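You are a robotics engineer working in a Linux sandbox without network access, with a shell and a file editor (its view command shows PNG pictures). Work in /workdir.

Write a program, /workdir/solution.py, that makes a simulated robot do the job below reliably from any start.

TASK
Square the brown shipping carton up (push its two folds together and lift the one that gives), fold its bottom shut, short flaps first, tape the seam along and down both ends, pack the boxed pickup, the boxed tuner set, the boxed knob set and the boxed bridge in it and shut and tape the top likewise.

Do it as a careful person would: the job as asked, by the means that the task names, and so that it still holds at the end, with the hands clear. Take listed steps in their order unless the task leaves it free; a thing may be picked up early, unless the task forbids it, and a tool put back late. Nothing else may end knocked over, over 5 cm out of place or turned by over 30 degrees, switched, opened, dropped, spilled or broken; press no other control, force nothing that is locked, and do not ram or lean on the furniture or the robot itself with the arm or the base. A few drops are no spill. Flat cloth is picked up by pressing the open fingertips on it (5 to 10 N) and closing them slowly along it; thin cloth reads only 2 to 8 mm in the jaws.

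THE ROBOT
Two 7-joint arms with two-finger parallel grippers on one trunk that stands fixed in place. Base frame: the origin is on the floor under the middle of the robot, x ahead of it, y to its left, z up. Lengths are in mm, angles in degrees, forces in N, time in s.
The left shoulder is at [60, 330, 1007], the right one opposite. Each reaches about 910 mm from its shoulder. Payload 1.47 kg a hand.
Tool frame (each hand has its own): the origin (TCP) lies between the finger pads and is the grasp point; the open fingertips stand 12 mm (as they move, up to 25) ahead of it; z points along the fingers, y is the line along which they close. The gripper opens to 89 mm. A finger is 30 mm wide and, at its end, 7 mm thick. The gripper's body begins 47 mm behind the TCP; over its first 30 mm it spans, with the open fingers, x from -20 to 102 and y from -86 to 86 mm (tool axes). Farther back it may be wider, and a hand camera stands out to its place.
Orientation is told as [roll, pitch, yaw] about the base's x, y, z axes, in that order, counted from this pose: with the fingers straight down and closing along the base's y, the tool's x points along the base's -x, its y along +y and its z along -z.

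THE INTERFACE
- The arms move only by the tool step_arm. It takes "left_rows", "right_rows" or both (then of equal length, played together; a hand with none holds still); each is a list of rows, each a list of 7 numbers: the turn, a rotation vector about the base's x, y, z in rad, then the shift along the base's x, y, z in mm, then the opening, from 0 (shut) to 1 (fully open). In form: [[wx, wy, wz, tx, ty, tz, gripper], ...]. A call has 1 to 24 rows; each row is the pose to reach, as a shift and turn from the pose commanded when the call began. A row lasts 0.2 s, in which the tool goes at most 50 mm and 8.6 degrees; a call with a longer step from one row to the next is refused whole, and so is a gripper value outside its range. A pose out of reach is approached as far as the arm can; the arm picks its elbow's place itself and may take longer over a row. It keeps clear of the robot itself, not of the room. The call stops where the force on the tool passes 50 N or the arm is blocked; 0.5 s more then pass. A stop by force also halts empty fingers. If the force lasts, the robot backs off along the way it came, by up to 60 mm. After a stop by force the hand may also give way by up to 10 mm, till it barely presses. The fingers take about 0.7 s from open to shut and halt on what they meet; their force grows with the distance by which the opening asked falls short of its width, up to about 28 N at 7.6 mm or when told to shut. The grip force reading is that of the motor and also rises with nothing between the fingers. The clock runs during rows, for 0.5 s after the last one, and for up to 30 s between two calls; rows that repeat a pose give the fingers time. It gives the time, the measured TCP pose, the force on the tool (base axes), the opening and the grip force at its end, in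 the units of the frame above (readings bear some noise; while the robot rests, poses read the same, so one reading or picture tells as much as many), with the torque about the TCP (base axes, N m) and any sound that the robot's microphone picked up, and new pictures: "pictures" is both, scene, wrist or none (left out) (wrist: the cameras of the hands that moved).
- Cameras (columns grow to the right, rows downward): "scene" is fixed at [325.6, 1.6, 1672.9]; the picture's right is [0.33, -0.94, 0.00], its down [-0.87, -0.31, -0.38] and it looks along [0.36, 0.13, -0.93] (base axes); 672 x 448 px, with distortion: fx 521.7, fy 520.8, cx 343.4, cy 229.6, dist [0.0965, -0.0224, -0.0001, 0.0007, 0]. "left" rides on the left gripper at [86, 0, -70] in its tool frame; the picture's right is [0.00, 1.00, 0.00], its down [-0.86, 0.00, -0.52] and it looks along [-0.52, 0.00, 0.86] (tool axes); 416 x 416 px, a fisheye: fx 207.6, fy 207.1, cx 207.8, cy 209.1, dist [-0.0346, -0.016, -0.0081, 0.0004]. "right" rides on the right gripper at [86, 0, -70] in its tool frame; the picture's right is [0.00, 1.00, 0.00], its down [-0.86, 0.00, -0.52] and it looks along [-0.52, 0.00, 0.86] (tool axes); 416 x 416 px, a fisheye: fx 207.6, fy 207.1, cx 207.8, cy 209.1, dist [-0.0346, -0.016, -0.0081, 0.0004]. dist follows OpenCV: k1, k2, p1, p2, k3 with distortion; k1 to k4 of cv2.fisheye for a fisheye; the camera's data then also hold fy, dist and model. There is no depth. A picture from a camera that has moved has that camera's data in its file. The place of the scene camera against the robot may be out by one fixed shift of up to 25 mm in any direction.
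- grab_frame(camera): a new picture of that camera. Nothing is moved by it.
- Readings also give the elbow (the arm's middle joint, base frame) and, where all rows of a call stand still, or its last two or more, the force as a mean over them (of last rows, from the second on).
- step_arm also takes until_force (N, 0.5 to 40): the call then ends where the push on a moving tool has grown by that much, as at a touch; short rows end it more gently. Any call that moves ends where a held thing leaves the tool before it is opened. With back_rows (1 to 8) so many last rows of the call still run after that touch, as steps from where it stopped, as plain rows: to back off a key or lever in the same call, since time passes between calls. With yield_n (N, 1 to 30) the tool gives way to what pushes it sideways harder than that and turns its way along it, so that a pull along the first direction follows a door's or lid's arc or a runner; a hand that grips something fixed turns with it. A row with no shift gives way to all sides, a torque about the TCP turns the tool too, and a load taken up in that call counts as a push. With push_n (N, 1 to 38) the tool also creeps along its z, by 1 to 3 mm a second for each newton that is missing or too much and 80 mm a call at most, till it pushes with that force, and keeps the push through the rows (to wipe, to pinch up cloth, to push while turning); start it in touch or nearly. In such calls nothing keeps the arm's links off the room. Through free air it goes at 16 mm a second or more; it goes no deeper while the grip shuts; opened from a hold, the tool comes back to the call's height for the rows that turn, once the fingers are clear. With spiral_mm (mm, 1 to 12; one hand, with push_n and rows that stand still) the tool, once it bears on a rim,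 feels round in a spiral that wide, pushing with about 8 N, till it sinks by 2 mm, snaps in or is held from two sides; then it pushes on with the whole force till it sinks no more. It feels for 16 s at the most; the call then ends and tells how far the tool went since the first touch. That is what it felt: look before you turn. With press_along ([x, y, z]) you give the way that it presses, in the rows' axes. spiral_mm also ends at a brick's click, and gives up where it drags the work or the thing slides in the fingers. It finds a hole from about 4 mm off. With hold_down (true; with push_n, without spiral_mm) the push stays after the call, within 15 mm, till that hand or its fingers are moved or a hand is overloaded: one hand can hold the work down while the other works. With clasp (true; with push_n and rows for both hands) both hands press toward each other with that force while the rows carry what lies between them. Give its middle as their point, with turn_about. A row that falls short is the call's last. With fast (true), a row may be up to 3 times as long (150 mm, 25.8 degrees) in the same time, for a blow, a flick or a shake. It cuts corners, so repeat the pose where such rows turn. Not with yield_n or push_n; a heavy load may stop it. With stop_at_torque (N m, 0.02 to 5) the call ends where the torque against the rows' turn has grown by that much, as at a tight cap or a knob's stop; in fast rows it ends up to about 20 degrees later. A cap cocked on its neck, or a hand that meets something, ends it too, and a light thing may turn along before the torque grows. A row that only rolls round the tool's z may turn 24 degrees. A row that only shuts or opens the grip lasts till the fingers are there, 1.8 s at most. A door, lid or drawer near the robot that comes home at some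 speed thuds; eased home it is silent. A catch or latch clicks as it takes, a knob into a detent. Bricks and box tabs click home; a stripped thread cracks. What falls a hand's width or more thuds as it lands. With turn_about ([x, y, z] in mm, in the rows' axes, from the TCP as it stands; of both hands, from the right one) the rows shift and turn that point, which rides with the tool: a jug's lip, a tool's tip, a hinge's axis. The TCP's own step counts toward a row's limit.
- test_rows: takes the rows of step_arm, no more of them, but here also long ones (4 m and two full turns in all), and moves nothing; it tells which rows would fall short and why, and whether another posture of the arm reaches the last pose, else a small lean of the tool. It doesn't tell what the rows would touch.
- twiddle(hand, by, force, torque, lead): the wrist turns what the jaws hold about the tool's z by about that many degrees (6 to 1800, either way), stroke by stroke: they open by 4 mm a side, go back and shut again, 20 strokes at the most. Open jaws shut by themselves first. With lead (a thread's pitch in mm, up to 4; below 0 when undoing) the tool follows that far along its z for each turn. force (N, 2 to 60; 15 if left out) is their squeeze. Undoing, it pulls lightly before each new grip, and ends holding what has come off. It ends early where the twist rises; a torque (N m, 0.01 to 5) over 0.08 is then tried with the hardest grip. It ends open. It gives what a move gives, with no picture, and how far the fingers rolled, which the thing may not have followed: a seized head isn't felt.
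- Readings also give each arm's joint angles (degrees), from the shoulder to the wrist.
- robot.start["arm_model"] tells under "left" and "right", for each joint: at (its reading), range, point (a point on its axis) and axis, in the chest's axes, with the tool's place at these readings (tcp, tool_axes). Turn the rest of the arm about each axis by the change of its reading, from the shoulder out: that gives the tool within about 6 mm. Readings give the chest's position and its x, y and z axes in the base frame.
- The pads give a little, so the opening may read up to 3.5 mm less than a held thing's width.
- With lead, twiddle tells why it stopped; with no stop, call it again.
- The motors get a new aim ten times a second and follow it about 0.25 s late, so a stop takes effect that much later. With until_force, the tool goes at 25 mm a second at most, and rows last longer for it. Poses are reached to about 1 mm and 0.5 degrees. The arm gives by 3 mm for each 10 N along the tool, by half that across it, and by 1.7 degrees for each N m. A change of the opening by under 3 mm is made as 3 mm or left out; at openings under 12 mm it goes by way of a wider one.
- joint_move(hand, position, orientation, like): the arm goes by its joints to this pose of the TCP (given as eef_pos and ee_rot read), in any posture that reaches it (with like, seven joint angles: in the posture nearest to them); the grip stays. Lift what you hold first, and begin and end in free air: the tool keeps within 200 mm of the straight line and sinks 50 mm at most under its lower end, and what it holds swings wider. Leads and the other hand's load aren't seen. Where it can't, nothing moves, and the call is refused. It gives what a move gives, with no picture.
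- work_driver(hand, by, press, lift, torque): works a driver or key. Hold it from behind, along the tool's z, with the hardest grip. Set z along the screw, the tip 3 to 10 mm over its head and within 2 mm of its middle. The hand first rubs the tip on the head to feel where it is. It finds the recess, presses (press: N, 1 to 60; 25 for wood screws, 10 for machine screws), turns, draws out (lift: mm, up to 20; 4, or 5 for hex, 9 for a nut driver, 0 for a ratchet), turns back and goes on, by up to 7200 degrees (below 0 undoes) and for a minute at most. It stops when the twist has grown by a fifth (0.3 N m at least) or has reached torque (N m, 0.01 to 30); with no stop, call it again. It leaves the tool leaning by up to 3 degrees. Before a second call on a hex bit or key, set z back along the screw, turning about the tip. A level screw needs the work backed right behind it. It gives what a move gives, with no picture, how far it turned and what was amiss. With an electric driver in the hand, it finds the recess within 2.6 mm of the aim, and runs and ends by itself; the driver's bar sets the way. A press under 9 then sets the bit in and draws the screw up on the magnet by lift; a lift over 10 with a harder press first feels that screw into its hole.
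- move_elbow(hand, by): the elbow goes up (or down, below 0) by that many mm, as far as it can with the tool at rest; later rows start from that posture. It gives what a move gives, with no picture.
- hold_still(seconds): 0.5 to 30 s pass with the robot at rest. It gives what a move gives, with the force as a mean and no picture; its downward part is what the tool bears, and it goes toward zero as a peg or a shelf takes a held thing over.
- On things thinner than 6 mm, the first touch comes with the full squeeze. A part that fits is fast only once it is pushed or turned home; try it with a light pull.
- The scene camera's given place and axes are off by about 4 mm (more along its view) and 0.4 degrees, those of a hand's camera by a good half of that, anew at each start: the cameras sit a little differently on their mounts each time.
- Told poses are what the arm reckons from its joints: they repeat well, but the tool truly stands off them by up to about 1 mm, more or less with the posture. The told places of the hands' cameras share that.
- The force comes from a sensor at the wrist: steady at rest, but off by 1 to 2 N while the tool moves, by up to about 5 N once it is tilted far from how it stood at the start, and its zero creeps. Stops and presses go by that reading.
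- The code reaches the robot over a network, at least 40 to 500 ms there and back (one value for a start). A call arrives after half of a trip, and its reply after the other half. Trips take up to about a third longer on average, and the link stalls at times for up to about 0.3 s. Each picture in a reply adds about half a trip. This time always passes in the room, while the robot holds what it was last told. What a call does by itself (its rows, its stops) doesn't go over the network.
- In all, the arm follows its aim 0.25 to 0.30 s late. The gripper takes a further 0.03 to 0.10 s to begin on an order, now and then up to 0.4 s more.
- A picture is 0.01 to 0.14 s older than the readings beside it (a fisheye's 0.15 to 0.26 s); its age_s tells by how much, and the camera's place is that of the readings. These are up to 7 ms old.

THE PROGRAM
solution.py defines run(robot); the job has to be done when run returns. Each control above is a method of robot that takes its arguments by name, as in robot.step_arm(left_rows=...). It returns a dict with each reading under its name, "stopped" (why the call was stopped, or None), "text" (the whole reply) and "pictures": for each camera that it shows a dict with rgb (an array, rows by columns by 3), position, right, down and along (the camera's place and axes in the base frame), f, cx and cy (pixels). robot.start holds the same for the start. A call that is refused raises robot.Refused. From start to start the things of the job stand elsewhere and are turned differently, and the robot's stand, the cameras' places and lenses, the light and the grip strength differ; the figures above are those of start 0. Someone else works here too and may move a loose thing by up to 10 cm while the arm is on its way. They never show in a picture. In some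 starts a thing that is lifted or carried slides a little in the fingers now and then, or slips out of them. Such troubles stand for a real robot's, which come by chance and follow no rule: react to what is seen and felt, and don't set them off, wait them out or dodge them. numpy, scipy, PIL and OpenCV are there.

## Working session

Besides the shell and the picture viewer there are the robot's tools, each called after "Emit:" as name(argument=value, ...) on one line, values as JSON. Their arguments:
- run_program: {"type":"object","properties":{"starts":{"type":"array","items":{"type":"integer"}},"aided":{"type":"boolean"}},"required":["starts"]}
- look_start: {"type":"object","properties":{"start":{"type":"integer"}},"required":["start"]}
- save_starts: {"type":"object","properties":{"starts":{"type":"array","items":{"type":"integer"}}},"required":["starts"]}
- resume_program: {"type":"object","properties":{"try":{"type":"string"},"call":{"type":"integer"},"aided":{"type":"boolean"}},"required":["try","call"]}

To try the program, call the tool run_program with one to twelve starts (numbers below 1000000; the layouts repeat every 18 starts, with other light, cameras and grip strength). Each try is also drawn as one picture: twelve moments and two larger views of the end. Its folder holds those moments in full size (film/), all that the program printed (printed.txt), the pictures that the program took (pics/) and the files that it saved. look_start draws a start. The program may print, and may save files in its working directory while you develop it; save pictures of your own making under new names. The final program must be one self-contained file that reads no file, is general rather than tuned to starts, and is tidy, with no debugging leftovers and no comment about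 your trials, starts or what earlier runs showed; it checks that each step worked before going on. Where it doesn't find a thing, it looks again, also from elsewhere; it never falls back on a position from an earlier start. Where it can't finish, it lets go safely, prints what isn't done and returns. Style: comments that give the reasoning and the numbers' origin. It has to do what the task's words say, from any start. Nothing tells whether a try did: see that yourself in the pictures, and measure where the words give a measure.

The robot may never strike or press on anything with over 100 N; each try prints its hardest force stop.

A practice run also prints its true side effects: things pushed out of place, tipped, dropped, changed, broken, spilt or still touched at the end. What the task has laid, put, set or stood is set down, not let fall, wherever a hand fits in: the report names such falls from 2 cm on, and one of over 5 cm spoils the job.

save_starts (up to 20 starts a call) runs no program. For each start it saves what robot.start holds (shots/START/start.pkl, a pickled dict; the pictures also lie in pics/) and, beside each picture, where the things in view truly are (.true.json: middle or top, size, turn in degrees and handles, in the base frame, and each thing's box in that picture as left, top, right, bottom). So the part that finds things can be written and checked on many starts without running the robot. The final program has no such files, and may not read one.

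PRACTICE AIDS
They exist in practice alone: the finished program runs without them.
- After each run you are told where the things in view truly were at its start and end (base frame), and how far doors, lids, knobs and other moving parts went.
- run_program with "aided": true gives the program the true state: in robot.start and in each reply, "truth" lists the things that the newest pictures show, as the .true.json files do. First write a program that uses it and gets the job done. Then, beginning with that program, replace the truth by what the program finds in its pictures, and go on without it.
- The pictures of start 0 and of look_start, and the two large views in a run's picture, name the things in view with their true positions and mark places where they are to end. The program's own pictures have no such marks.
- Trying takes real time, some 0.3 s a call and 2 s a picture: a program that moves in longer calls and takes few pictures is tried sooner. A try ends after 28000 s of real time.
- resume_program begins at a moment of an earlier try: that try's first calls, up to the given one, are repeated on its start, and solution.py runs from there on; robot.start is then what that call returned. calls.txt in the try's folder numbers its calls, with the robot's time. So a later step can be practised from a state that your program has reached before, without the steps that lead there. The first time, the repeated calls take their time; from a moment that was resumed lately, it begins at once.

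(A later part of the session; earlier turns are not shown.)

Emit:
run_program(starts=[1,2,3,4,5,7,8,10,12,14,15,17], aided=true)

```text
start 1: the program ran to its end; ended at 274 s after 142 calls; force stops 0; side effects: none; picture: runs/040_start1/film.png
truly, at the start (base frame, mm): boxed pickup middle [736.0, 195.0, 758.0], turned -135.0 degrees; brown shipping carton inside top [492.0, 23.0, 818.0], turned -114.0 degrees; boxed tuner set middle [604.0, 268.0, 757.0], turned -77.0 degrees; boxed knob set middle [732.0, 52.0, 755.0], turned 118.0 degrees; boxed bridge middle [710.0, -127.0, 754.0], turned -95.0 degrees; brown shipping carton back wall middle [471.0, -132.0, 751.0], turned to 178.0 degrees (shut 90.0, open 0.0); brown shipping carton back bottom flap middle [390.0, -95.0, 751.0], turned to 0.0 degrees (shut 90.0, open 0.0); brown shipping carton back top flap middle [552.0, -168.0, 751.0], turned to 0.0 degrees (shut 90.0, open 0.0); brown shipping carton left bottom flap middle [468.0, 67.0, 748.0], turned to 0.0 degrees (shut 90.0, open 0.0); brown shipping carton front bottom flap middle [452.0, 42.0, 742.0], turned to 0.0 degrees (shut 90.0, open 0.0); red tape gun middle [578.0, -278.0, 769.0], turned 1.0 degrees; brown shipping carton left wall middle [545.0, 32.0, 748.0], turned to 2.0 degrees (shut 90.0, open 0.0); brown shipping carton front top flap middle [614.0, -32.0, 742.0], turned to 0.0 degrees (shut 90.0, open 0.0); brown shipping carton left top flap middle [622.0, -3.0, 748.0], turned to 0.0 degrees (shut 90.0, open 0.0)
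truly, at the end (base frame, mm): brown shipping carton middle [506.0, 117.0, 792.0], turned -6.0 degrees; boxed pickup middle [803.0, 248.0, 758.0], turned -134.0 degrees; brown shipping carton inside top [498.0, 40.0, 748.0], turned -6.0 degrees; boxed tuner set middle [604.0, 268.0, 757.0], turned -77.0 degrees; boxed knob set middle [732.0, 52.0, 755.0], turned 118.0 degrees; boxed bridge middle [710.0, -127.0, 754.0], turned -95.0 degrees; brown shipping carton back top flap middle [495.0, -36.0, 881.0], turned to 0.7 degrees (shut 90.0, open 0.0); brown shipping carton right top flap middle [606.0, 29.0, 877.0], turned to 1.1 degrees (shut 90.0, open 0.0); brown shipping carton front top flap middle [506.0, 116.0, 881.0], turned to 1.4 degrees (shut 90.0, open 0.0); brown shipping carton left top flap middle [395.0, 52.0, 877.0], turned to 0.0 degrees (shut 90.0, open 0.0); brown shipping carton right wall middle [607.0, 28.0, 792.0], turned to 87.8 degrees (shut 90.0, open 0.0); brown shipping carton back wall middle [495.0, -37.0, 792.0], turned to 92.2 degrees (shut 90.0, open 0.0); brown shipping carton right bottom flap middle [569.0, 31.0, 746.0], turned to 89.9 degrees (shut 90.0, open 0.0); red tape gun middle [577.0, -278.0, 769.0], turned 1.0 degrees; brown shipping carton left wall middle [395.0, 52.0, 792.0], turned to 87.8 degrees (shut 90.0, open 0.0); brown shipping carton front bottom flap middle [502.0, 79.0, 742.0], turned to 90.2 degrees (shut 90.0, open 0.0)
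truly, parts that move: brown shipping carton back wall turns from 90 (shut) to 0 (open) degrees: 178 at the start, 45 to 178 on the way, 92.2 at the end; brown shipping carton back bottom flap turns from 90 (shut) to 0 (open) degrees: 0 at the start, -0.4 to 90.3 on the way, 90.2 at the end; brown shipping carton back top flap turns from 90 (shut) to 0 (open) degrees: 0 at the start, -0.7 to 2 on the way, 0.7 at the end; brown shipping carton left bottom flap turns from 90 (shut) to 0 (open) degrees: 0 at the start, 0 to 122.6 on the way, 89.9 at the end; brown shipping carton front bottom flap turns from 90 (shut) to 0 (open) degrees: 0 at the start, -0.2 to 90.3 on the way, 90.2 at the end; brown shipping carton left wall turns from 90 (shut) to 0 (open) degrees: 2 at the start, 2 to 135 on the way, 87.8 at the end; brown shipping carton front top flap turns from 90 (shut) to 0 (open) degrees: 0 at the start, 0 to 4.4 on the way, 1.4 at the end; brown shipping carton left top flap turns from 90 (shut) to 0 (open) degrees: 0 at the start, 0 to 0 on the way, 0 at the end
== survey 0.0
340.0 275.0 801.2045814642448 (536, -296) turned 1 {'pickup': (736, 195) turned -135, 'tuner set': (604, 268) turned -77, 'knob set': (732, 52) turned 118, 'bridge': (710, -127) turned -95}
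== set_up 11.7
flat (501, -63) turned -24 -> (481, -33) turned -19
flat (478, -32) turned -20 -> (478, -32) turned -20
site (500, 40) turned -6
== shut 66.5
  CARTON open (500, 40) turned -5 z 866.0 tilt 90 leftW=90
  CARTON short (496, 38) turned -5 z 866.0 tilt 90 leftB=65 leftW=87 rightB=65
== tape 125.4
  CARTON long (497, 40) turned -5 z 866.0 tilt 90 backB=51 frontB=44 frontT=2 leftB=88 leftW=88 rightB=89
  CARTON held (498, 42) turned -5 z 866.0 tilt 90 backB=88 frontB=88 frontT=2 leftB=90 leftW=88 rightB=90
  SEAT [ 2.4 -0.   1.8] -0.3
  far wall heard: rip
  SEAT [1.3 0.  1.7] -2.0
  CARTON taped (496, 46) turned -4 z 866.0 tilt 90 backB=90 frontB=90 frontT=2 leftB=90 leftW=88 rightB=90
  CARTON ends (496, 46) turned -4 z 866.0 tilt 90 backB=90 frontB=90 frontT=2 leftB=90 leftW=88 rightB=90
== flip 219.6
== pack 247.5
  CARTON pack (501, 40) turned -6 z 792.0 tilt 90 backB=90 frontB=90 leftB=90 leftW=88 rightB=90
pickup (736, 195) turned -135 left
  retry moved
pickup (803, 248) turned -134 None
TROUBLE no room 266.2
backB=90 frontB=90 leftB=90 leftW=88 rightB=90

start 2: the program ran to its end; ended at 551 s after 294 calls; force stops 0; side effects: none; picture: runs/040_start2/film.png
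truly, at the start (base frame, mm): brown shipping carton middle [476.0, -118.0, 742.0], turned -82.0 degrees; boxed pickup middle [536.0, 107.0, 758.0], turned -160.0 degrees; brown shipping carton inside top [432.0, -124.0, 818.0], turned -82.0 degrees; boxed tuner set middle [686.0, 133.0, 757.0], turned -130.0 degrees; boxed knob set middle [726.0, -194.0, 755.0], turned 38.0 degrees; boxed bridge middle [756.0, -336.0, 754.0], turned -128.0 degrees; brown shipping carton back bottom flap middle [409.0, -279.0, 751.0], turned to 0.0 degrees (shut 90.0, open 0.0); brown shipping carton back wall middle [497.0, -266.0, 751.0], turned to 178.0 degrees (shut 90.0, open 0.0); red tape gun middle [528.0, -424.0, 769.0], turned -8.0 degrees; wound copper coil middle [605.0, 300.0, 746.0], turned -90.0 degrees; flat ceramic magnet middle [655.0, 300.0, 743.0], turned -90.0 degrees; brown shipping carton back top flap middle [585.0, -254.0, 751.0], turned to 0.0 degrees (shut 90.0, open 0.0); brown shipping carton left top flap middle [556.0, -76.0, 748.0], turned to 0.0 degrees (shut 90.0, open 0.0); brown shipping carton front bottom flap middle [388.0, -130.0, 742.0], turned to 0.0 degrees (shut 90.0, open 0.0); brown shipping carton left wall middle [472.0, -88.0, 748.0], turned to 2.0 degrees (shut 90.0, open 0.0); brown shipping carton left bottom flap middle [388.0, -100.0, 748.0], turned to 0.0 degrees (shut 90.0, open 0.0)
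truly, at the end (base frame, mm): brown shipping carton middle [529.0, -2.0, 792.0], turned -1.0 degrees; brown shipping carton back top flap middle [532.0, -117.0, 843.0], turned to 90.0 degrees (shut 90.0, open 0.0); brown shipping carton front top flap middle [528.0, -40.0, 843.0], turned to 90.1 degrees (shut 90.0, open 0.0); brown shipping carton right top flap middle [599.0, -81.0, 839.0], turned to 89.7 degrees (shut 90.0, open 0.0); brown shipping carton left top flap middle [461.0, -75.0, 839.0], turned to 89.7 degrees (shut 90.0, open 0.0); brown shipping carton back wall middle [531.0, -155.0, 792.0], turned to 92.5 degrees (shut 90.0, open 0.0); brown shipping carton left wall middle [423.0, -76.0, 792.0], turned to 87.5 degrees (shut 90.0, open 0.0); brown shipping carton right wall middle [637.0, -81.0, 792.0], turned to 87.5 degrees (shut 90.0, open 0.0); red tape gun middle [526.0, -420.0, 769.0], turned -8.0 degrees; wound copper coil middle [605.0, 300.0, 746.0], turned -90.0 degrees
truly, parts that move: brown shipping carton back bottom flap turns from 90 (shut) to 0 (open) degrees: 0 at the start, 0 to 90.3 on the way, 90 at the end; brown shipping carton back wall turns from 90 (shut) to 0 (open) degrees: 178 at the start, 45 to 178 on the way, 92.5 at the end; brown shipping carton back top flap turns from 90 (shut) to 0 (open) degrees: 0 at the start, -0.6 to 90 on the way, 90 at the end; brown shipping carton left top flap turns from 90 (shut) to 0 (open) degrees: 0 at the start, 0 to 108.4 on the way, 89.7 at the end; brown shipping carton front bottom flap turns from 90 (shut) to 0 (open) degrees: 0 at the start, -0.2 to 90.3 on the way, 90 at the end; brown shipping carton left wall turns from 90 (shut) to 0 (open) degrees: 2 at the start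, 2 to 135 on the way, 87.5 at the end; brown shipping carton left bottom flap turns from 90 (shut) to 0 (open) degrees: 0 at the start, 0 to 126.2 on the way, 89.7 at the end; brown shipping carton front top flap turns from 90 (shut) to 0 (open) degrees: 0 at the start, -0.3 to 90.1 on the way, 90.1 at the end

  far wall heard: rip
  SEAT [1.7 0.  1.6] -1.5
  CARTON taped (526, -74) turned 2 z 866.0 tilt 90 backB=90 frontB=90 leftB=90 leftW=88 rightB=90
  CARTON ends (526, -74) turned 2 z 866.0 tilt 90 backB=90 frontB=90 leftB=90 leftW=88 rightB=90
== flip 216.4
== pack 243.1
  CARTON pack (528, -80) turned -1 z 792.0 tilt 90 backB=90 frontB=90 leftB=90 leftW=88 rightB=90
pickup (536, 107) turned -160 left
  CARTON carry (528, -80) turned -1 z 792.0 tilt 90 backB=90 frontB=90 leftB=90 leftW=88 rightB=90
  HELD pickup [-15.5   0.3  24.1] 0
  CARTON packed pickup (527, -80) turned -1 z 792.0 tilt 90 backB=90 frontB=90 leftB=90 leftW=88 rightB=90
   pickup [-55.  -3. -28.] 13.0 0
tuner set (686, 133) turned -130 left
  CARTON carry (527, -80) turned -1 z 792.0 tilt 90 backB=90 frontB=90 leftB=90 leftW=88 rightB=90
  HELD tuner set [-10.   -0.8  24.3] 0
  CARTON packed tuner set (530, -79) turned -2 z 792.0 tilt 90 backB=90 frontB=90 leftB=90 leftW=88 rightB=90
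   tuner set [ 55.   1. -29.] 179.0 0
knob set (726, -194) turned 38 right
  CARTON carry (530, -79) turned -2 z 792.0 tilt 90 backB=90 frontB=90 leftB=90 leftW=88 rightB=90
  HELD knob set [-23.8   1.   22. ] 0
  CARTON packed knob set (530, -78) turned -1 z 792.0 tilt 90 backB=90 frontB=90 leftB=90 leftW=88 rightB=90
   knob set [61.  1.  3.] -2.0 0
bridge (756, -336) turned -128 right
  CARTON carry (530, -78) turned -1 z 792.0 tilt 90 backB=90 frontB=90 leftB=90 leftW=88 rightB=90
  HELD bridge [-16.7  -0.5  20.6] 0
  CARTON packed bridge (530, -78) turned -1 z 792.0 tilt 90 backB=90 frontB=90 leftB=90 leftW=88 rightB=90
   bridge [-57.   1.   4.] -1.0 0
== shut 407.0
  CARTON open (530, -78) turned -1 z 792.0 tilt 90 backB=90 frontB=90 leftB=90 leftW=88 rightB=90
  CARTON short (530, -78) turned -1 z 792.0 tilt 90 backB=90 frontB=90 leftB=90 leftT=56 leftW=88 rightB=90 rightT=58
== tape 464.8
  CARTON long (530, -78) turned -1 z 792.0 tilt 90 backB=90 backT=52 frontB=90 frontT=43 leftB=90 leftT=88 leftW=88 rightB=90 rightT=89
  CARTON held (530, -78) turned -1 z 792.0 tilt 90 backB=90 backT=85 frontB=90 frontT=87 leftB=90 leftT=90 leftW=88 rightB=90 rightT=90
  SEAT [ 4.2 -0.   2.3] -0.8
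  far wall heard: rip
  SEAT [3.  0.  1.5] -0.7
  CARTON taped (530, -78) turned -1 z 792.0 tilt 90 backB=90 backT=90 frontB=90 frontT=90 leftB=90 leftT=90 leftW=88 rightB=90 rightT=90
  CARTON ends (530, -78) turned -1 z 792.0 tilt 90 backB=90 backT=90 frontB=90 frontT=90 leftB=90 leftT=90 leftW=88 rightB=90 rightT=90

start 3: the program ran to its end; ended at 578 s after 290 calls; force stops 0; side effects: none; picture: runs/040_start3/film.png
truly, at the start (base frame, mm): brown shipping carton middle [409.0, 157.0, 742.0], turned -102.0 degrees; boxed pickup middle [625.0, 246.0, 758.0], turned -153.0 degrees; brown shipping carton inside top [365.0, 166.0, 818.0], turned -102.0 degrees; boxed tuner set middle [688.0, 113.0, 757.0], turned 88.0 degrees; boxed knob set middle [555.0, -67.0, 755.0], turned 111.0 degrees; boxed bridge middle [694.0, -188.0, 754.0], turned -118.0 degrees; wound copper coil middle [505.0, 450.0, 746.0], turned -90.0 degrees; flat ceramic magnet middle [555.0, 450.0, 743.0], turned -90.0 degrees; brown shipping carton back top flap middle [466.0, -8.0, 751.0], turned to 0.0 degrees (shut 90.0, open 0.0); brown shipping carton back wall middle [379.0, 11.0, 751.0], turned to 178.0 degrees (shut 90.0, open 0.0); red tape gun middle [396.0, -257.0, 769.0], turned -4.0 degrees; brass baseplate middle [520.0, 580.0, 749.0], turned -90.0 degrees; steel pole piece middle [711.0, 434.0, 756.0], turned -90.0 degrees; steel pole piece middle [711.0, 402.0, 756.0], turned -90.0 degrees; steel pole piece middle [711.0, 466.0, 756.0], turned -90.0 degrees; brown shipping carton back bottom flap middle [292.0, 29.0, 751.0], turned to 0.0 degrees (shut 90.0, open 0.0)
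truly, at the end (base frame, mm): brown shipping carton middle [504.0, 147.0, 792.0], turned -6.0 degrees; brown shipping carton front top flap middle [500.0, 109.0, 843.0], turned to 90.1 degrees (shut 90.0, open 0.0); brown shipping carton back top flap middle [499.0, 32.0, 843.0], turned to 90.0 degrees (shut 90.0, open 0.0); brown shipping carton left top flap middle [431.0, 79.0, 839.0], turned to 89.8 degrees (shut 90.0, open 0.0); brown shipping carton right top flap middle [568.0, 62.0, 839.0], turned to 89.8 degrees (shut 90.0, open 0.0); brown shipping carton back wall middle [495.0, -6.0, 792.0], turned to 92.5 degrees (shut 90.0, open 0.0); brown shipping carton right wall middle [606.0, 59.0, 792.0], turned to 87.5 degrees (shut 90.0, open 0.0); brown shipping carton left wall middle [393.0, 81.0, 792.0], turned to 87.5 degrees (shut 90.0, open 0.0); red tape gun middle [394.0, -257.0, 769.0], turned -4.0 degrees; wound copper coil middle [505.0, 450.0, 746.0], turned -90.0 degrees; flat ceramic magnet middle [555.0, 450.0, 743.0], turned -90.0 degrees; carton leaflet middle [853.0, 94.0, 873.0], turned -90.0 degrees
truly, parts that move: brown shipping carton back top flap turns from 90 (shut) to 0 (open) degrees: 0 at the start, -0.9 to 90 on the way, 90 at the end; brown shipping carton back wall turns from 90 (shut) to 0 (open) degrees: 178 at the start, 45 to 178 on the way, 92.5 at the end; brown shipping carton back bottom flap turns from 90 (shut) to 0 (open) degrees: 0 at the start, -0.1 to 90.3 on the way, 90 at the end; brown shipping carton left top flap turns from 90 (shut) to 0 (open) degrees: 0 at the start, 0 to 110.4 on the way, 89.8 at the end; brown shipping carton front top flap turns from 90 (shut) to 0 (open) degrees: 0 at the start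, 0 to 90.1 on the way, 90.1 at the end; brown shipping carton left wall turns from 90 (shut) to 0 (open) degrees: 2 at the start, 2 to 135 on the way, 87.5 at the end; brown shipping carton left bottom flap turns from 90 (shut) to 0 (open) degrees: 0 at the start, 0 to 125 on the way, 89.7 at the end; brown shipping carton front bottom flap turns from 90 (shut) to 0 (open) degrees: 0 at the start, -0.1 to 90.3 on the way, 90 at the end
ightB=90
== flip 206.3
== pack 235.1
  CARTON pack (410, 109) turned -1 z 792.0 tilt 90 backB=90 frontB=90 leftB=90 leftW=88 rightB=90
pickup (625, 246) turned -153 left
  CARTON carry (410, 109) turned -1 z 792.0 tilt 90 backB=90 frontB=90 leftB=90 leftW=88 rightB=90
  HELD pickup [-13.8   0.6  25.6] 0
  CARTON packed pickup (408, 110) turned 0 z 792.0 tilt 90 backB=90 frontB=90 leftB=90 leftW=88 rightB=90
   pickup [-56.  -2. -28.] -167.0 0
tuner set (688, 113) turned 88 left
  CARTON carry (408, 110) turned 0 z 792.0 tilt 90 backB=90 frontB=90 leftB=90 leftW=88 rightB=90
  HELD tuner set [-8.9 -1.1 25.2] 6
  CARTON packed tuner set (412, 110) turned -1 z 792.0 tilt 90 backB=90 frontB=90 leftB=90 leftW=88 rightB=90
   tuner set [ 54.  -0. -29.] 180.0 0
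knob set (555, -67) turned 111 right
  CARTON carry (412, 110) turned -1 z 792.0 tilt 90 backB=90 frontB=90 leftB=90 leftW=88 rightB=90
  HELD knob set [-24.9  -0.9  23.4] 0
  CARTON packed knob set (413, 110) turned -1 z 792.0 tilt 90 backB=90 frontB=90 leftB=90 leftW=88 rightB=90
   knob set [62. -1.  3.] -1.0 0
bridge (694, -188) turned -118 right
  CARTON carry (413, 110) turned -1 z 792.0 tilt 90 backB=90 frontB=90 leftB=90 leftW=88 rightB=90
  HELD bridge [-17.3   0.1  22.9] 0
  CARTON packed bridge (412, 110) turned -1 z 792.0 tilt 90 backB=90 frontB=90 leftB=90 leftW=88 rightB=90
   bridge [-55.  -1.   4.] -1.0 0
shift (412, 110) turned -1 -> (500, 70) turned -6
  CARTON shift (412, 110) turned -1 z 792.0 tilt 90 backB=90 frontB=90 leftB=90 leftW=88 rightB=90
  CARTON shifted (499, 70) turned -6 z 792.0 tilt 90 backB=90 frontB=90 leftB=90 leftW=88 rightB=90
== shut 423.8
  CARTON open (499, 70) turned -6 z 792.0 tilt 90 backB=90 frontB=90 leftB=90 leftW=88 rightB=90
  CARTON short (499, 70) turned -6 z 792.0 tilt 90 backB=90 frontB=90 leftB=90 leftT=58 leftW=88 rightB=90 rightT=59
== tape 480.9
  CARTON long (499, 70) turned -6 z 792.0 tilt 90 backB=90 backT=52 frontB=90 frontT=43 leftB=90 leftT=88 leftW=88 rightB=90 rightT=89
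  CARTON held (499, 70) turned -6 z 792.0 tilt 90 backB=90 backT=87 frontB=90 frontT=88 leftB=90 leftT=90 leftW=88 rightB=90 rightT=90
  SEAT [0.1 0.  0.3] -0.4
  far wall heard: rip
  SEAT [0.7 0.  1.1] -1.7
  CARTON taped (500, 70) turned -6 z 792.0 tilt 90 backB=90 backT=90 frontB=90 frontT=90 leftB=90 leftT=90 leftW=88 rightB=90 rightT=90
  CARTON ends (500, 70) turned -6 z 792.0 tilt 90 backB=90 backT=90 frontB=90 frontT=90 leftB=90 leftT=90 leftW=88 rightB=90 rightT=90

start 4: the program ran to its end; ended at 55 s after 42 calls; force stops 1, the hardest at 50 N; side effects: order right is still touched; order back is still touched; order left is still touched; picture: runs/040_start4/film.png
truly, at the start (base frame, mm): brown shipping carton middle [569.0, 23.0, 742.0], turned 98.0 degrees; boxed pickup middle [758.0, 165.0, 758.0], turned -164.0 degrees; brown shipping carton inside top [613.0, 30.0, 818.0], turned 98.0 degrees; boxed tuner set middle [781.0, -78.0, 757.0], turned -122.0 degrees; boxed knob set middle [564.0, -168.0, 755.0], turned 90.0 degrees; boxed bridge middle [670.0, -233.0, 754.0], turned -12.0 degrees; brown shipping carton back top flap middle [460.0, 159.0, 751.0], turned to 0.0 degrees (shut 90.0, open 0.0); red tape gun middle [585.0, -388.0, 769.0], turned -4.0 degrees; brown shipping carton back wall middle [548.0, 172.0, 751.0], turned to 178.0 degrees (shut 90.0, open 0.0); brown shipping carton left top flap middle [489.0, -19.0, 748.0], turned to 0.0 degrees (shut 90.0, open 0.0); brown shipping carton front top flap middle [481.0, 11.0, 742.0], turned to 0.0 degrees (shut 90.0, open 0.0); brown shipping carton back bottom flap middle [636.0, 184.0, 751.0], turned to 0.0 degrees (shut 90.0, open 0.0); brown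 shipping carton left wall middle [573.0, -6.0, 748.0], turned to 2.0 degrees (shut 90.0, open 0.0); brown shipping carton left bottom flap middle [657.0, 6.0, 748.0], turned to 0.0 degrees (shut 90.0, open 0.0); wound copper coil middle [655.0, 350.0, 746.0], turned -90.0 degrees; brown shipping carton front bottom flap middle [657.0, 36.0, 742.0], turned to 0.0 degrees (shut 90.0, open 0.0)
truly, at the end (base frame, mm): brown shipping carton middle [485.0, -15.0, 760.0], turned 89.0 degrees; boxed pickup middle [758.0, 165.0, 758.0], turned -164.0 degrees; brown shipping carton inside top [524.0, -9.0, 839.0], turned 89.0 degrees; boxed tuner set middle [781.0, -78.0, 757.0], turned -122.0 degrees; boxed knob set middle [564.0, -168.0, 755.0], turned 90.0 degrees; boxed bridge middle [670.0, -233.0, 754.0], turned -12.0 degrees; brown shipping carton left wall middle [483.0, -46.0, 788.0], turned to 16.7 degrees (shut 90.0, open 0.0); brown shipping carton right wall middle [488.0, 164.0, 765.0], turned to 16.7 degrees (shut 90.0, open 0.0); brown shipping carton back wall middle [485.0, 132.0, 793.0], turned to 163.3 degrees (shut 90.0, open 0.0); brown shipping carton left bottom flap middle [568.0, -48.0, 794.0], turned to -0.0 degrees (shut 90.0, open 0.0); brown shipping carton left top flap middle [398.0, -45.0, 782.0], turned to 0.0 degrees (shut 90.0, open 0.0); brown shipping carton right bottom flap middle [573.0, 162.0, 771.0], turned to -0.1 degrees (shut 90.0, open 0.0); brown shipping carton right top flap middle [403.0, 165.0, 759.0], turned to 0.0 degrees (shut 90.0, open 0.0); brown shipping carton back bottom flap middle [574.0, 131.0, 800.0], turned to 0.0 degrees (shut 90.0, open 0.0); brown shipping carton back top flap middle [397.0, 134.0,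 787.0], turned to -0.1 degrees (shut 90.0, open 0.0); brown shipping carton front bottom flap middle [574.0, -17.0, 766.0], turned to -0.1 degrees (shut 90.0, open 0.0)
truly, parts that move: brown shipping carton back top flap turns from 90 (shut) to 0 (open) degrees: 0 at the start, -0.1 to 0 on the way, -0.1 at the end; brown shipping carton back wall turns from 90 (shut) to 0 (open) degrees: 178 at the start, 162.9 to 178 on the way, 163.3 at the end; brown shipping carton left top flap turns from 90 (shut) to 0 (open) degrees: 0 at the start, 0 to 0.1 on the way, 0 at the end; brown shipping carton front top flap turns from 90 (shut) to 0 (open) degrees: 0 at the start, 0 to 0 on the way, 0 at the end; brown shipping carton back bottom flap turns from 90 (shut) to 0 (open) degrees: 0 at the start, 0 to 0 on the way, 0 at the end; brown shipping carton left wall turns from 90 (shut) to 0 (open) degrees: 2 at the start, 2 to 17.1 on the way, 16.7 at the end; brown shipping carton left bottom flap turns from 90 (shut) to 0 (open) degrees: 0 at the start, 0 to 0 on the way, -0 at the end; brown shipping carton front bottom flap turns from 90 (shut) to 0 (open) degrees: 0 at the start, -0.1 to 0 on the way, -0.1 at the end
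== survey 0.0
390.0 175.0 845.0 (542, -402) turned -4 {'pickup': (758, 165) turned -164, 'tuner set': (781, -78) turned -122, 'knob set': (564, -168) turned 90, 'bridge': (670, -233) turned -12}
== set_up 12.0
flat (558, 98) turned 8 -> (478, 58) turned 3
flat (486, 59) turned 3 -> (486, 59) turned -2
flat (485, 60) turned -1 -> (485, 60) turned -1
site (500, 40) turned -6
TROUBLE stopped in row 3 (left hand): the force on the tool passed its limit at 50 N (the readings are from after the stop); the commanded pose is now the measured one 54.7
leftW=17

start 5: the program ran to its end; ended at 624 s after 294 calls; force stops 0; side effects: order back top is still touched; order front top is still touched; order gun is still touched; picture: runs/040_start5/film.png
truly, at the start (base frame, mm): boxed pickup middle [675.0, 104.0, 758.0], turned 0.0 degrees; brown shipping carton inside top [528.0, -73.0, 818.0], turned -86.0 degrees; boxed tuner set middle [840.0, -34.0, 757.0], turned -145.0 degrees; boxed knob set middle [818.0, -161.0, 755.0], turned -90.0 degrees; boxed bridge middle [804.0, -281.0, 754.0], turned -61.0 degrees; brown shipping carton left bottom flap middle [486.0, -45.0, 748.0], turned to 0.0 degrees (shut 90.0, open 0.0); brown shipping carton left wall middle [570.0, -39.0, 748.0], turned to 2.0 degrees (shut 90.0, open 0.0); brown shipping carton back bottom flap middle [495.0, -225.0, 751.0], turned to 0.0 degrees (shut 90.0, open 0.0); brown shipping carton front bottom flap middle [484.0, -76.0, 742.0], turned to 0.0 degrees (shut 90.0, open 0.0); brown shipping carton left top flap middle [655.0, -33.0, 748.0], turned to 0.0 degrees (shut 90.0, open 0.0); brown shipping carton back wall middle [584.0, -219.0, 751.0], turned to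 178.0 degrees (shut 90.0, open 0.0); brown shipping carton front top flap middle [661.0, -63.0, 742.0], turned to 0.0 degrees (shut 90.0, open 0.0); wound copper coil middle [705.0, 300.0, 746.0], turned -90.0 degrees; brown shipping carton back top flap middle [672.0, -212.0, 751.0], turned to 0.0 degrees (shut 90.0, open 0.0)
truly, at the end (base frame, mm): brown shipping carton middle [558.0, 25.0, 792.0], turned -8.0 degrees; boxed pickup middle [498.0, -48.0, 765.0], turned 6.0 degrees; brown shipping carton left top flap middle [482.0, -40.0, 839.0], turned to 89.7 degrees (shut 90.0, open 0.0); brown shipping carton front top flap middle [552.0, -13.0, 844.0], turned to 88.4 degrees (shut 90.0, open 0.0); brown shipping carton back top flap middle [548.0, -90.0, 844.0], turned to 88.7 degrees (shut 90.0, open 0.0); brown shipping carton left wall middle [444.0, -37.0, 792.0], turned to 87.4 degrees (shut 90.0, open 0.0); brown shipping carton back wall middle [542.0, -128.0, 792.0], turned to 92.6 degrees (shut 90.0, open 0.0); brown shipping carton left bottom flap middle [482.0, -40.0, 745.0], turned to 89.7 degrees (shut 90.0, open 0.0); brown shipping carton right top flap middle [618.0, -63.0, 839.0], turned to 89.7 degrees (shut 90.0, open 0.0); red tape gun middle [620.0, -66.0, 962.0], turned -9.0 degrees; brown shipping carton front bottom flap middle [552.0, -13.0, 742.0], turned to 90.0 degrees (shut 90.0, open 0.0); wound copper coil middle [705.0, 300.0, 746.0], turned -90.0 degrees; flat ceramic magnet middle [755.0, 300.0, 743.0], turned -90.0 degrees
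truly, parts that move: brown shipping carton left bottom flap turns from 90 (shut) to 0 (open) degrees: 0 at the start, 0 to 121.8 on the way, 89.7 at the end; brown shipping carton left wall turns from 90 (shut) to 0 (open) degrees: 2 at the start, 2 to 135 on the way, 87.4 at the end; brown shipping carton back bottom flap turns from 90 (shut) to 0 (open) degrees: 0 at the start, 0 to 90.2 on the way, 90 at the end; brown shipping carton front bottom flap turns from 90 (shut) to 0 (open) degrees: 0 at the start, -0.7 to 90.3 on the way, 90 at the end; brown shipping carton left top flap turns from 90 (shut) to 0 (open) degrees: 0 at the start, 0 to 110.3 on the way, 89.7 at the end; brown shipping carton back wall turns from 90 (shut) to 0 (open) degrees: 178 at the start, 45 to 178 on the way, 92.6 at the end; brown shipping carton front top flap turns from 90 (shut) to 0 (open) degrees: 0 at the start, -1.4 to 88.5 on the way, 88.4 at the end; brown shipping carton back top flap turns from 90 (shut) to 0 (open) degrees: 0 at the start, -1.5 to 88.7 on the way, 88.7 at the end
ightB=90
== flip 230.0
== pack 258.6
  CARTON pack (551, -51) turned -8 z 792.0 tilt 90 backB=90 frontB=90 leftB=90 leftW=87 rightB=90
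pickup (675, 104) turned 0 left
  CARTON carry (551, -51) turned -8 z 792.0 tilt 90 backB=90 frontB=90 leftB=90 leftW=87 rightB=90
  HELD pickup [-15.    0.7  29.4] 4
  CARTON packed pickup (548, -50) turned -7 z 792.0 tilt 90 backB=90 frontB=90 leftB=90 leftW=87 rightB=90
   pickup [-54.  -3. -28.] 6.0 0
tuner set (840, -34) turned -145 left
  pull left [824. -27. 803.] [749. 103. 803.]
tuner set (812, 20) turned -141 left
  pull left [802.  24. 803.] [756.  63. 803.]
tuner set (770, 54) turned -143 left
  pull left [764.  56. 802.] [769.  86. 802.]
tuner set (776, 82) turned -143 left
  CARTON carry (548, -51) turned -8 z 792.0 tilt 90 backB=90 frontB=90 leftB=90 leftW=87 rightB=90
  HELD tuner set [-10.6  -1.1  23.7] 12
  CARTON packed tuner set (552, -52) turned -8 z 792.0 tilt 90 backB=90 backT=-2 frontB=90 leftB=90 leftW=87 rightB=90
   tuner set [ 52.  -1. -29.] -8.0 0
knob set (818, -161) turned -90 right
  pull right [ 808. -163.  799.] [ 793. -137.  799.]
knob set (805, -138) turned -90 right
  CARTON carry (552, -52) turned -8 z 792.0 tilt 90 backB=90 backT=-2 frontB=90 leftB=90 leftW=87 rightB=90
  HELD knob set [-24.4   0.7  24.6] 12
  CARTON packed knob set (552, -52) turned -8 z 792.0 tilt 90 backB=90 backT=-2 frontB=90 leftB=90 leftW=87 rightB=90
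   knob set [64. -0.  3.] 172.0 0
bridge (804, -281) turned -61 right
  CARTON carry (552, -52) turned -8 z 792.0 tilt 90 backB=90 backT=-2 frontB=90 leftB=90 leftW=87 rightB=90
  HELD bridge [-15.   -0.6  24.7] 12
  CARTON packed bridge (552, -52) turned -8 z 792.0 tilt 90 backB=90 frontB=90 leftB=90 leftW=87 rightB=90
   bridge [-57.  -1.   4.] 172.0 0
== shut 504.0
  CARTON open (552, -52) turned -8 z 792.0 tilt 90 backB=90 frontB=90 leftB=90 leftW=87 rightB=90
  CARTON short (552, -52) turned -8 z 792.0 tilt 90 backB=90 frontB=90 leftB=90 leftT=58 leftW=87 rightB=90 rightT=59
== tape 571.0
  CARTON long (552, -52) turned -8 z 792.0 tilt 90 backB=90 backT=51 frontB=90 frontT=43 leftB=90 leftT=89 leftW=87 rightB=90 rightT=89
  CARTON held (552, -52) turned -8 z 792.0 tilt 90 backB=90 backT=86 frontB=90 frontT=87 leftB=90 leftT=90 leftW=87 rightB=90 rightT=90
  SEAT [-0.2  0.   3.1] -0.5
  far wall heard: rip
TROUBLE the right hand does not feel the surface where it was seen 621.8
backB=90 backT=89 frontB=90 frontT=88 leftB=90 leftT=90 leftW=87 rightB=90 rightT=90

start 7: the program ran to its end; ended at 594 s after 331 calls; force stops 0; side effects: none; picture: runs/040_start7/film.png
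truly, at the start (base frame, mm): boxed pickup middle [728.0, 149.0, 758.0], turned 144.0 degrees; brown shipping carton inside top [545.0, -64.0, 818.0], turned -119.0 degrees; boxed tuner set middle [787.0, -5.0, 757.0], turned 30.0 degrees; boxed knob set middle [779.0, -137.0, 755.0], turned 73.0 degrees; boxed bridge middle [783.0, -263.0, 754.0], turned 0.0 degrees; brown shipping carton back wall middle [512.0, -217.0, 751.0], turned to 178.0 degrees (shut 90.0, open 0.0); brown shipping carton back top flap middle [589.0, -260.0, 751.0], turned to 0.0 degrees (shut 90.0, open 0.0); brown shipping carton left bottom flap middle [524.0, -18.0, 748.0], turned to 0.0 degrees (shut 90.0, open 0.0); brown shipping carton front bottom flap middle [506.0, -42.0, 742.0], turned to 0.0 degrees (shut 90.0, open 0.0); brown shipping carton back bottom flap middle [434.0, -174.0, 751.0], turned to 0.0 degrees (shut 90.0, open 0.0); red tape gun middle [665.0, -390.0, 769.0], turned 5.0 degrees; brown shipping carton left wall middle [599.0, -59.0, 748.0], turned to 2.0 degrees (shut 90.0, open 0.0); brown shipping carton front top flap middle [662.0, -128.0, 742.0], turned to 0.0 degrees (shut 90.0, open 0.0); brown shipping carton left top flap middle [673.0, -100.0, 748.0], turned to 0.0 degrees (shut 90.0, open 0.0); wound copper coil middle [655.0, 350.0, 746.0], turned -90.0 degrees; flat ceramic magnet middle [705.0, 350.0, 743.0], turned -90.0 degrees
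truly, at the end (base frame, mm): brown shipping carton middle [510.0, 119.0, 792.0], turned -6.0 degrees; brown shipping carton front top flap middle [506.0, 81.0, 843.0], turned to 90.3 degrees (shut 90.0, open 0.0); brown shipping carton back top flap middle [504.0, 4.0, 843.0], turned to 90.2 degrees (shut 90.0, open 0.0); brown shipping carton right top flap middle [573.0, 33.0, 839.0], turned to 90.0 degrees (shut 90.0, open 0.0); brown shipping carton left top flap middle [437.0, 51.0, 839.0], turned to 90.0 degrees (shut 90.0, open 0.0); brown shipping carton back wall middle [500.0, -34.0, 792.0], turned to 92.5 degrees (shut 90.0, open 0.0); brown shipping carton right wall middle [611.0, 31.0, 792.0], turned to 87.5 degrees (shut 90.0, open 0.0); brown shipping carton left wall middle [399.0, 54.0, 792.0], turned to 87.5 degrees (shut 90.0, open 0.0); wound copper coil middle [655.0, 350.0, 746.0], turned -90.0 degrees; flat ceramic magnet middle [705.0, 350.0, 743.0], turned -90.0 degrees
truly, parts that move: brown shipping carton back wall turns from 90 (shut) to 0 (open) degrees: 178 at the start, 45 to 178 on the way, 92.5 at the end; brown shipping carton back top flap turns from 90 (shut) to 0 (open) degrees: 0 at the start, -1.4 to 90.3 on the way, 90.2 at the end; brown shipping carton left bottom flap turns from 90 (shut) to 0 (open) degrees: 0 at the start, 0 to 122.1 on the way, 89.7 at the end; brown shipping carton front bottom flap turns from 90 (shut) to 0 (open) degrees: 0 at the start, -0.2 to 90.3 on the way, 90 at the end; brown shipping carton back bottom flap turns from 90 (shut) to 0 (open) degrees: 0 at the start, -0.2 to 90.3 on the way, 90 at the end; brown shipping carton left wall turns from 90 (shut) to 0 (open) degrees: 2 at the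 start, 2 to 135 on the way, 87.5 at the end; brown shipping carton front top flap turns from 90 (shut) to 0 (open) degrees: 0 at the start, -1.1 to 90.3 on the way, 90.3 at the end; brown shipping carton left top flap turns from 90 (shut) to 0 (open) degrees: 0 at the start, 0 to 110.4 on the way, 90 at the end
 frontB=90 frontT=2 leftB=90 leftW=88 rightB=90
== flip 217.1
== pack 244.4
  CARTON pack (501, 40) turned -6 z 792.0 tilt 90 backB=90 frontB=90 leftB=90 leftW=88 rightB=90
pickup (728, 149) turned 144 left
  CARTON carry (501, 40) turned -6 z 792.0 tilt 90 backB=90 frontB=90 leftB=90 leftW=88 rightB=90
  HELD pickup [-14.5  -0.7  24.8] 0
  CARTON packed pickup (498, 42) turned -6 z 792.0 tilt 90 backB=90 frontB=90 leftB=90 leftW=88 rightB=90
   pickup [-56.  -2. -28.] 8.0 0
tuner set (787, -5) turned 30 left
  pull left [777.  -1. 803.] [767.  59. 803.]
tuner set (780, 51) turned 38 left
  retry moved
tuner set (783, 135) turned 39 left
  CARTON carry (498, 42) turned -6 z 792.0 tilt 90 backB=90 frontB=90 leftB=90 leftW=88 rightB=90
  HELD tuner set [-8.8  1.4 25.9] 12
  CARTON packed tuner set (504, 42) turned -6 z 792.0 tilt 90 backB=90 frontB=90 leftB=90 leftW=88 rightB=90
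   tuner set [ 53.   0. -29.] -6.0 0
knob set (779, -137) turned 73 right
  CARTON carry (504, 42) turned -6 z 792.0 tilt 90 backB=90 frontB=90 leftB=90 leftW=88 rightB=90
  HELD knob set [-22.4   0.8  25.1] 6
  CARTON packed knob set (504, 42) turned -6 z 792.0 tilt 90 backB=90 frontB=90 leftB=90 leftW=88 rightB=90
   knob set [62.  1.  3.] -6.0 0
bridge (783, -263) turned 0 right
  pull right [ 777. -264.  796.] [ 748. -253.  796.]
bridge (756, -254) turned 0 right
  CARTON carry (504, 42) turned -6 z 792.0 tilt 90 backB=90 frontB=90 leftB=90 leftW=88 rightB=90
  HELD bridge [-16.5  -0.5  19.2] 12
  CARTON packed bridge (504, 42) turned -6 z 792.0 tilt 90 backB=90 frontB=90 leftB=90 leftW=88 rightB=90
   bridge [-55.  -0.   4.] -6.0 0
== shut 428.2
  CARTON open (504, 42) turned -6 z 792.0 tilt 90 backB=90 frontB=90 leftB=90 leftW=88 rightB=90
  CARTON short (505, 42) turned -6 z 792.0 tilt 90 backB=90 frontB=90 leftB=90 leftT=58 leftW=88 rightB=90 rightT=58
== tape 490.2
  CARTON long (505, 42) turned -6 z 792.0 tilt 90 backB=90 backT=52 frontB=90 frontT=44 leftB=90 leftT=88 leftW=88 rightB=90 rightT=89
  CARTON held (505, 42) turned -6 z 792.0 tilt 90 backB=90 backT=88 frontB=90 frontT=89 leftB=90 leftT=90 leftW=88 rightB=90 rightT=90
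  SEAT [-0.7  0.   2.5] -0.7
  far wall heard: rip
  SEAT [-0.4  0.   2.3] -1.9
  CARTON taped (505, 42) turned -6 z 792.0 tilt 90 backB=90 backT=90 frontB=90 frontT=90 leftB=90 leftT=90 leftW=88 rightB=90 rightT=90
  CARTON ends (505, 42) turned -6 z 792.0 tilt 90 backB=90 backT=90 frontB=90 frontT=90 leftB=90 leftT=90 leftW=88 rightB=90 rightT=90

start 8: the program ran to its end; ended at 646 s after 295 calls; force stops 0; side effects: none; picture: runs/040_start8/film.png
truly, at the start (base frame, mm): boxed pickup middle [607.0, 270.0, 758.0], turned 168.0 degrees; brown shipping carton inside top [520.0, 70.0, 818.0], turned -90.0 degrees; boxed tuner set middle [745.0, 176.0, 757.0], turned 96.0 degrees; boxed knob set middle [805.0, 0.0, 755.0], turned -123.0 degrees; boxed bridge middle [798.0, -123.0, 754.0], turned 63.0 degrees; brown shipping carton back bottom flap middle [476.0, -80.0, 751.0], turned to 0.0 degrees (shut 90.0, open 0.0); brown shipping carton back wall middle [565.0, -80.0, 751.0], turned to 178.0 degrees (shut 90.0, open 0.0); brown shipping carton front bottom flap middle [476.0, 70.0, 742.0], turned to 0.0 degrees (shut 90.0, open 0.0); red tape gun middle [564.0, -282.0, 769.0], turned 0.0 degrees; brown shipping carton back top flap middle [654.0, -80.0, 751.0], turned to 0.0 degrees (shut 90.0, open 0.0); brown shipping carton left bottom flap middle [480.0, 100.0, 748.0], turned to 0.0 degrees (shut 90.0, open 0.0); brown shipping carton left wall middle [565.0, 100.0, 748.0], turned to 2.0 degrees (shut 90.0, open 0.0); brown shipping carton front top flap middle [654.0, 70.0, 742.0], turned to 0.0 degrees (shut 90.0, open 0.0); brown shipping carton left top flap middle [650.0, 100.0, 748.0], turned to 0.0 degrees (shut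 90.0, open 0.0)
truly, at the end (base frame, mm): brown shipping carton middle [509.0, 115.0, 792.0], turned -7.0 degrees; brown shipping carton front top flap middle [504.0, 77.0, 843.0], turned to 90.2 degrees (shut 90.0, open 0.0); brown shipping carton back top flap middle [500.0, 0.0, 843.0], turned to 90.1 degrees (shut 90.0, open 0.0); brown shipping carton left top flap middle [434.0, 48.0, 839.0], turned to 89.9 degrees (shut 90.0, open 0.0); brown shipping carton right top flap middle [570.0, 29.0, 839.0], turned to 89.9 degrees (shut 90.0, open 0.0); brown shipping carton back wall middle [496.0, -38.0, 792.0], turned to 92.2 degrees (shut 90.0, open 0.0); brown shipping carton left wall middle [396.0, 51.0, 792.0], turned to 87.8 degrees (shut 90.0, open 0.0); brown shipping carton right wall middle [608.0, 25.0, 792.0], turned to 87.8 degrees (shut 90.0, open 0.0); red tape gun middle [565.0, -280.0, 769.0], turned 0.0 degrees; wound copper coil middle [655.0, 450.0, 746.0], turned -90.0 degrees
truly, parts that move: brown shipping carton back bottom flap turns from 90 (shut) to 0 (open) degrees: 0 at the start, -0.3 to 90.3 on the way, 90 at the end; brown shipping carton back wall turns from 90 (shut) to 0 (open) degrees: 178 at the start, 45 to 178 on the way, 92.2 at the end; brown shipping carton front bottom flap turns from 90 (shut) to 0 (open) degrees: 0 at the start, -0.1 to 90.3 on the way, 90 at the end; brown shipping carton back top flap turns from 90 (shut) to 0 (open) degrees: 0 at the start, -1.4 to 90.1 on the way, 90.1 at the end; brown shipping carton left bottom flap turns from 90 (shut) to 0 (open) degrees: 0 at the start, 0 to 124.5 on the way, 89.7 at the end; brown shipping carton left wall turns from 90 (shut) to 0 (open) degrees: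 2 at the start, 2 to 135 on the way, 87.8 at the end; brown shipping carton front top flap turns from 90 (shut) to 0 (open) degrees: 0 at the start, -1.2 to 90.2 on the way, 90.2 at the end; brown shipping carton left top flap turns from 90 (shut) to 0 (open) degrees: 0 at the start, 0 to 109.2 on the way, 89.9 at the end
  CARTON taped (498, 45) turned -4 z 866.0 tilt 90 backB=90 frontB=90 frontT=2 leftB=90 leftW=88 rightB=90
  CARTON ends (498, 45) turned -4 z 866.0 tilt 90 backB=90 frontB=90 frontT=2 leftB=90 leftW=88 rightB=90
== flip 242.1
== pack 273.1
  CARTON pack (501, 40) turned -6 z 792.0 tilt 90 backB=90 frontB=90 leftB=90 leftW=88 rightB=90
pickup (607, 270) turned 168 left
  CARTON carry (501, 40) turned -6 z 792.0 tilt 90 backB=90 frontB=90 leftB=90 leftW=88 rightB=90
  HELD pickup [-14.6   0.8  26.4] 0
  CARTON packed pickup (498, 38) turned -6 z 792.0 tilt 90 backB=90 frontB=90 leftB=90 leftW=88 rightB=90
   pickup [-55.  -3. -28.] -172.0 0
tuner set (745, 176) turned 96 left
  CARTON carry (498, 38) turned -6 z 792.0 tilt 90 backB=90 frontB=90 leftB=90 leftW=88 rightB=90
  HELD tuner set [-9.3 -0.9 24.2] 0
  CARTON packed tuner set (502, 38) turned -7 z 792.0 tilt 90 backB=90 frontB=90 leftB=90 leftW=88 rightB=90
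   tuner set [ 54.  -0. -29.] 174.0 0
knob set (805, 0) turned -123 left
  retry moved
knob set (775, 85) turned -121 left
  CARTON carry (502, 38) turned -7 z 792.0 tilt 90 backB=90 frontB=90 leftB=90 leftW=88 rightB=90
  HELD knob set [-23.2   0.1  24.1] 12
  CARTON packed knob set (502, 38) turned -7 z 792.0 tilt 90 backB=90 frontB=90 leftB=90 leftW=88 rightB=90
   knob set [63. -1.  3.] 173.0 0
bridge (798, -123) turned 63 right
  CARTON carry (502, 38) turned -7 z 792.0 tilt 90 backB=90 frontB=90 leftB=90 leftW=88 rightB=90
  HELD bridge [-15.9  -0.7  25.3] 12
  CARTON packed bridge (502, 38) turned -7 z 792.0 tilt 90 backB=90 frontB=90 leftB=90 leftW=88 rightB=90
   bridge [-58.   1.   4.] 173.0 0
== shut 464.9
  CARTON open (502, 38) turned -7 z 792.0 tilt 90 backB=90 frontB=90 leftB=90 leftW=88 rightB=90
  CARTON short (502, 38) turned -7 z 792.0 tilt 90 backB=90 frontB=90 leftB=90 leftT=58 leftW=88 rightB=90 rightT=59
== tape 534.4
  CARTON long (502, 38) turned -7 z 792.0 tilt 90 backB=90 backT=52 frontB=90 frontT=44 leftB=90 leftT=88 leftW=88 rightB=90 rightT=89
  CARTON held (502, 38) turned -7 z 792.0 tilt 90 backB=90 backT=89 frontB=90 frontT=90 leftB=90 leftT=90 leftW=88 rightB=90 rightT=90
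  SEAT [0.3 0.  2. ] -0.1
  far wall heard: rip
  SEAT [ 0.4 -0.   2.1] -1.3
  CARTON taped (502, 38) turned -7 z 792.0 tilt 90 backB=90 backT=90 frontB=90 frontT=90 leftB=90 leftT=90 leftW=88 rightB=90 rightT=90
  CARTON ends (502, 38) turned -7 z 792.0 tilt 90 backB=90 backT=90 frontB=90 frontT=90 leftB=90 leftT=90 leftW=88 rightB=90 rightT=90

start 10: the program ran to its end; ended at 436 s after 281 calls; force stops 0; side effects: none; picture: runs/040_start10/film.png
truly, at the start (base frame, mm): boxed pickup middle [724.0, 174.0, 758.0], turned 34.0 degrees; brown shipping carton inside top [442.0, -9.0, 818.0], turned -81.0 degrees; boxed tuner set middle [726.0, 24.0, 757.0], turned 28.0 degrees; boxed knob set middle [686.0, -97.0, 755.0], turned -83.0 degrees; boxed bridge middle [721.0, -213.0, 754.0], turned -50.0 degrees; brown shipping carton left wall middle [481.0, 27.0, 748.0], turned to 2.0 degrees (shut 90.0, open 0.0); brown shipping carton left bottom flap middle [397.0, 14.0, 748.0], turned to 0.0 degrees (shut 90.0, open 0.0); brown shipping carton left top flap middle [565.0, 40.0, 748.0], turned to 0.0 degrees (shut 90.0, open 0.0); brown shipping carton back bottom flap middle [421.0, -164.0, 751.0], turned to 0.0 degrees (shut 90.0, open 0.0); brown shipping carton front bottom flap middle [398.0, -16.0, 742.0], turned to 0.0 degrees (shut 90.0, open 0.0); brown shipping carton front top flap middle [573.0, 11.0, 742.0], turned to 0.0 degrees (shut 90.0, open 0.0); brown shipping carton back wall middle [509.0, -151.0, 751.0], turned to 178.0 degrees (shut 90.0, open 0.0); brown shipping carton back top flap middle [597.0, -137.0, 751.0], turned to 0.0 degrees (shut 90.0, open 0.0); red tape gun middle [565.0, -370.0, 769.0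], turned 6.0 degrees; wound copper coil middle [605.0, 350.0, 746.0], turned -90.0 degrees; flat ceramic magnet middle [655.0, 350.0, 743.0], turned -90.0 degrees
truly, at the end (base frame, mm): brown shipping carton middle [498.0, 137.0, 792.0], turned -6.0 degrees; boxed pickup middle [438.0, 63.0, 765.0], turned -173.0 degrees; brown shipping carton inside top [490.0, 61.0, 748.0], turned -6.0 degrees; boxed tuner set middle [546.0, 55.0, 764.0], turned -6.0 degrees; boxed knob set middle [680.0, -98.0, 755.0], turned -83.0 degrees; boxed bridge middle [721.0, -213.0, 754.0], turned -50.0 degrees; brown shipping carton front top flap middle [498.0, 137.0, 881.0], turned to 0.1 degrees (shut 90.0, open 0.0); brown shipping carton right top flap middle [598.0, 49.0, 877.0], turned to 1.0 degrees (shut 90.0, open 0.0); brown shipping carton back top flap middle [487.0, -16.0, 881.0], turned to -0.2 degrees (shut 90.0, open 0.0); brown shipping carton left top flap middle [387.0, 73.0, 877.0], turned to 0.0 degrees (shut 90.0, open 0.0); brown shipping carton right wall middle [599.0, 49.0, 792.0], turned to 87.5 degrees (shut 90.0, open 0.0); brown shipping carton back wall middle [487.0, -16.0, 792.0], turned to 92.5 degrees (shut 90.0, open 0.0); carton leaflet middle [937.0, -31.0, 873.0], turned -101.0 degrees; wound copper coil middle [605.0, 350.0, 746.0], turned -90.0 degrees; brown shipping carton left wall middle [387.0, 73.0, 792.0], turned to 87.5 degrees (shut 90.0, open 0.0); brown shipping carton right bottom flap middle [561.0, 52.0, 746.0], turned to 89.9 degrees (shut 90.0, open 0.0)
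truly, parts that move: brown shipping carton left wall turns from 90 (shut) to 0 (open) degrees: 2 at the start, 2 to 135 on the way, 87.5 at the end; brown shipping carton left bottom flap turns from 90 (shut) to 0 (open) degrees: 0 at the start, 0 to 123.4 on the way, 89.9 at the end; brown shipping carton left top flap turns from 90 (shut) to 0 (open) degrees: 0 at the start, 0 to 0 on the way, 0 at the end; brown shipping carton back bottom flap turns from 90 (shut) to 0 (open) degrees: 0 at the start, -0.1 to 90.3 on the way, 90.2 at the end; brown shipping carton front bottom flap turns from 90 (shut) to 0 (open) degrees: 0 at the start, 0 to 90.3 on the way, 90.2 at the end; brown shipping carton front top flap turns from 90 (shut) to 0 (open) degrees: 0 at the start, 0 to 4.6 on the way, 0.1 at the end; brown shipping carton back wall turns from 90 (shut) to 0 (open) degrees: 178 at the start, 45 to 178 on the way, 92.5 at the end; brown shipping carton back top flap turns from 90 (shut) to 0 (open) degrees: 0 at the start, -0.9 to 1.9 on the way, -0.2 at the end
urned 28, 'knob set': (686, -97) turned -83, 'bridge': (721, -213) turned -50}
== set_up 11.4
flat (496, -76) turned 9 -> (496, -76) turned 4
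flat (500, -77) turned 5 -> (500, -77) turned 5
site (490, 60) turned -6
== shut 59.5
  CARTON open (489, 60) turned -3 z 866.0 tilt 90 leftW=87
  CARTON short (486, 60) turned -2 z 866.0 tilt 90 leftB=65 leftW=87 rightB=65
== tape 116.8
  CARTON long (487, 62) turned -2 z 866.0 tilt 90 backB=52 frontB=44 frontT=2 leftB=89 leftW=88 rightB=89
  CARTON held (487, 63) turned -2 z 866.0 tilt 90 backB=88 frontB=88 frontT=2 leftB=90 leftW=88 rightB=90
  SEAT [1.1 0.  1.5] 1.4
  far wall heard: rip
  SEAT [0.9 0.  1.8] -1.4
  CARTON taped (487, 66) turned -1 z 866.0 tilt 90 backB=90 frontB=90 frontT=2 leftB=90 leftW=87 rightB=90
  CARTON ends (487, 66) turned -1 z 866.0 tilt 90 backB=90 frontB=90 frontT=2 leftB=90 leftW=87 rightB=90
== flip 207.7
== pack 234.6
  CARTON pack (491, 60) turned -6 z 792.0 tilt 90 backB=90 frontB=90 leftB=90 leftW=88 rightB=90
pickup (724, 174) turned 34 left
  pull left [718. 175. 804.] [746. 186. 804.]
pickup (751, 183) turned 32 left
  retry the jaws did not find the pickup
pickup (751, 183) turned 32 left
  retry the jaws did not find the pickup
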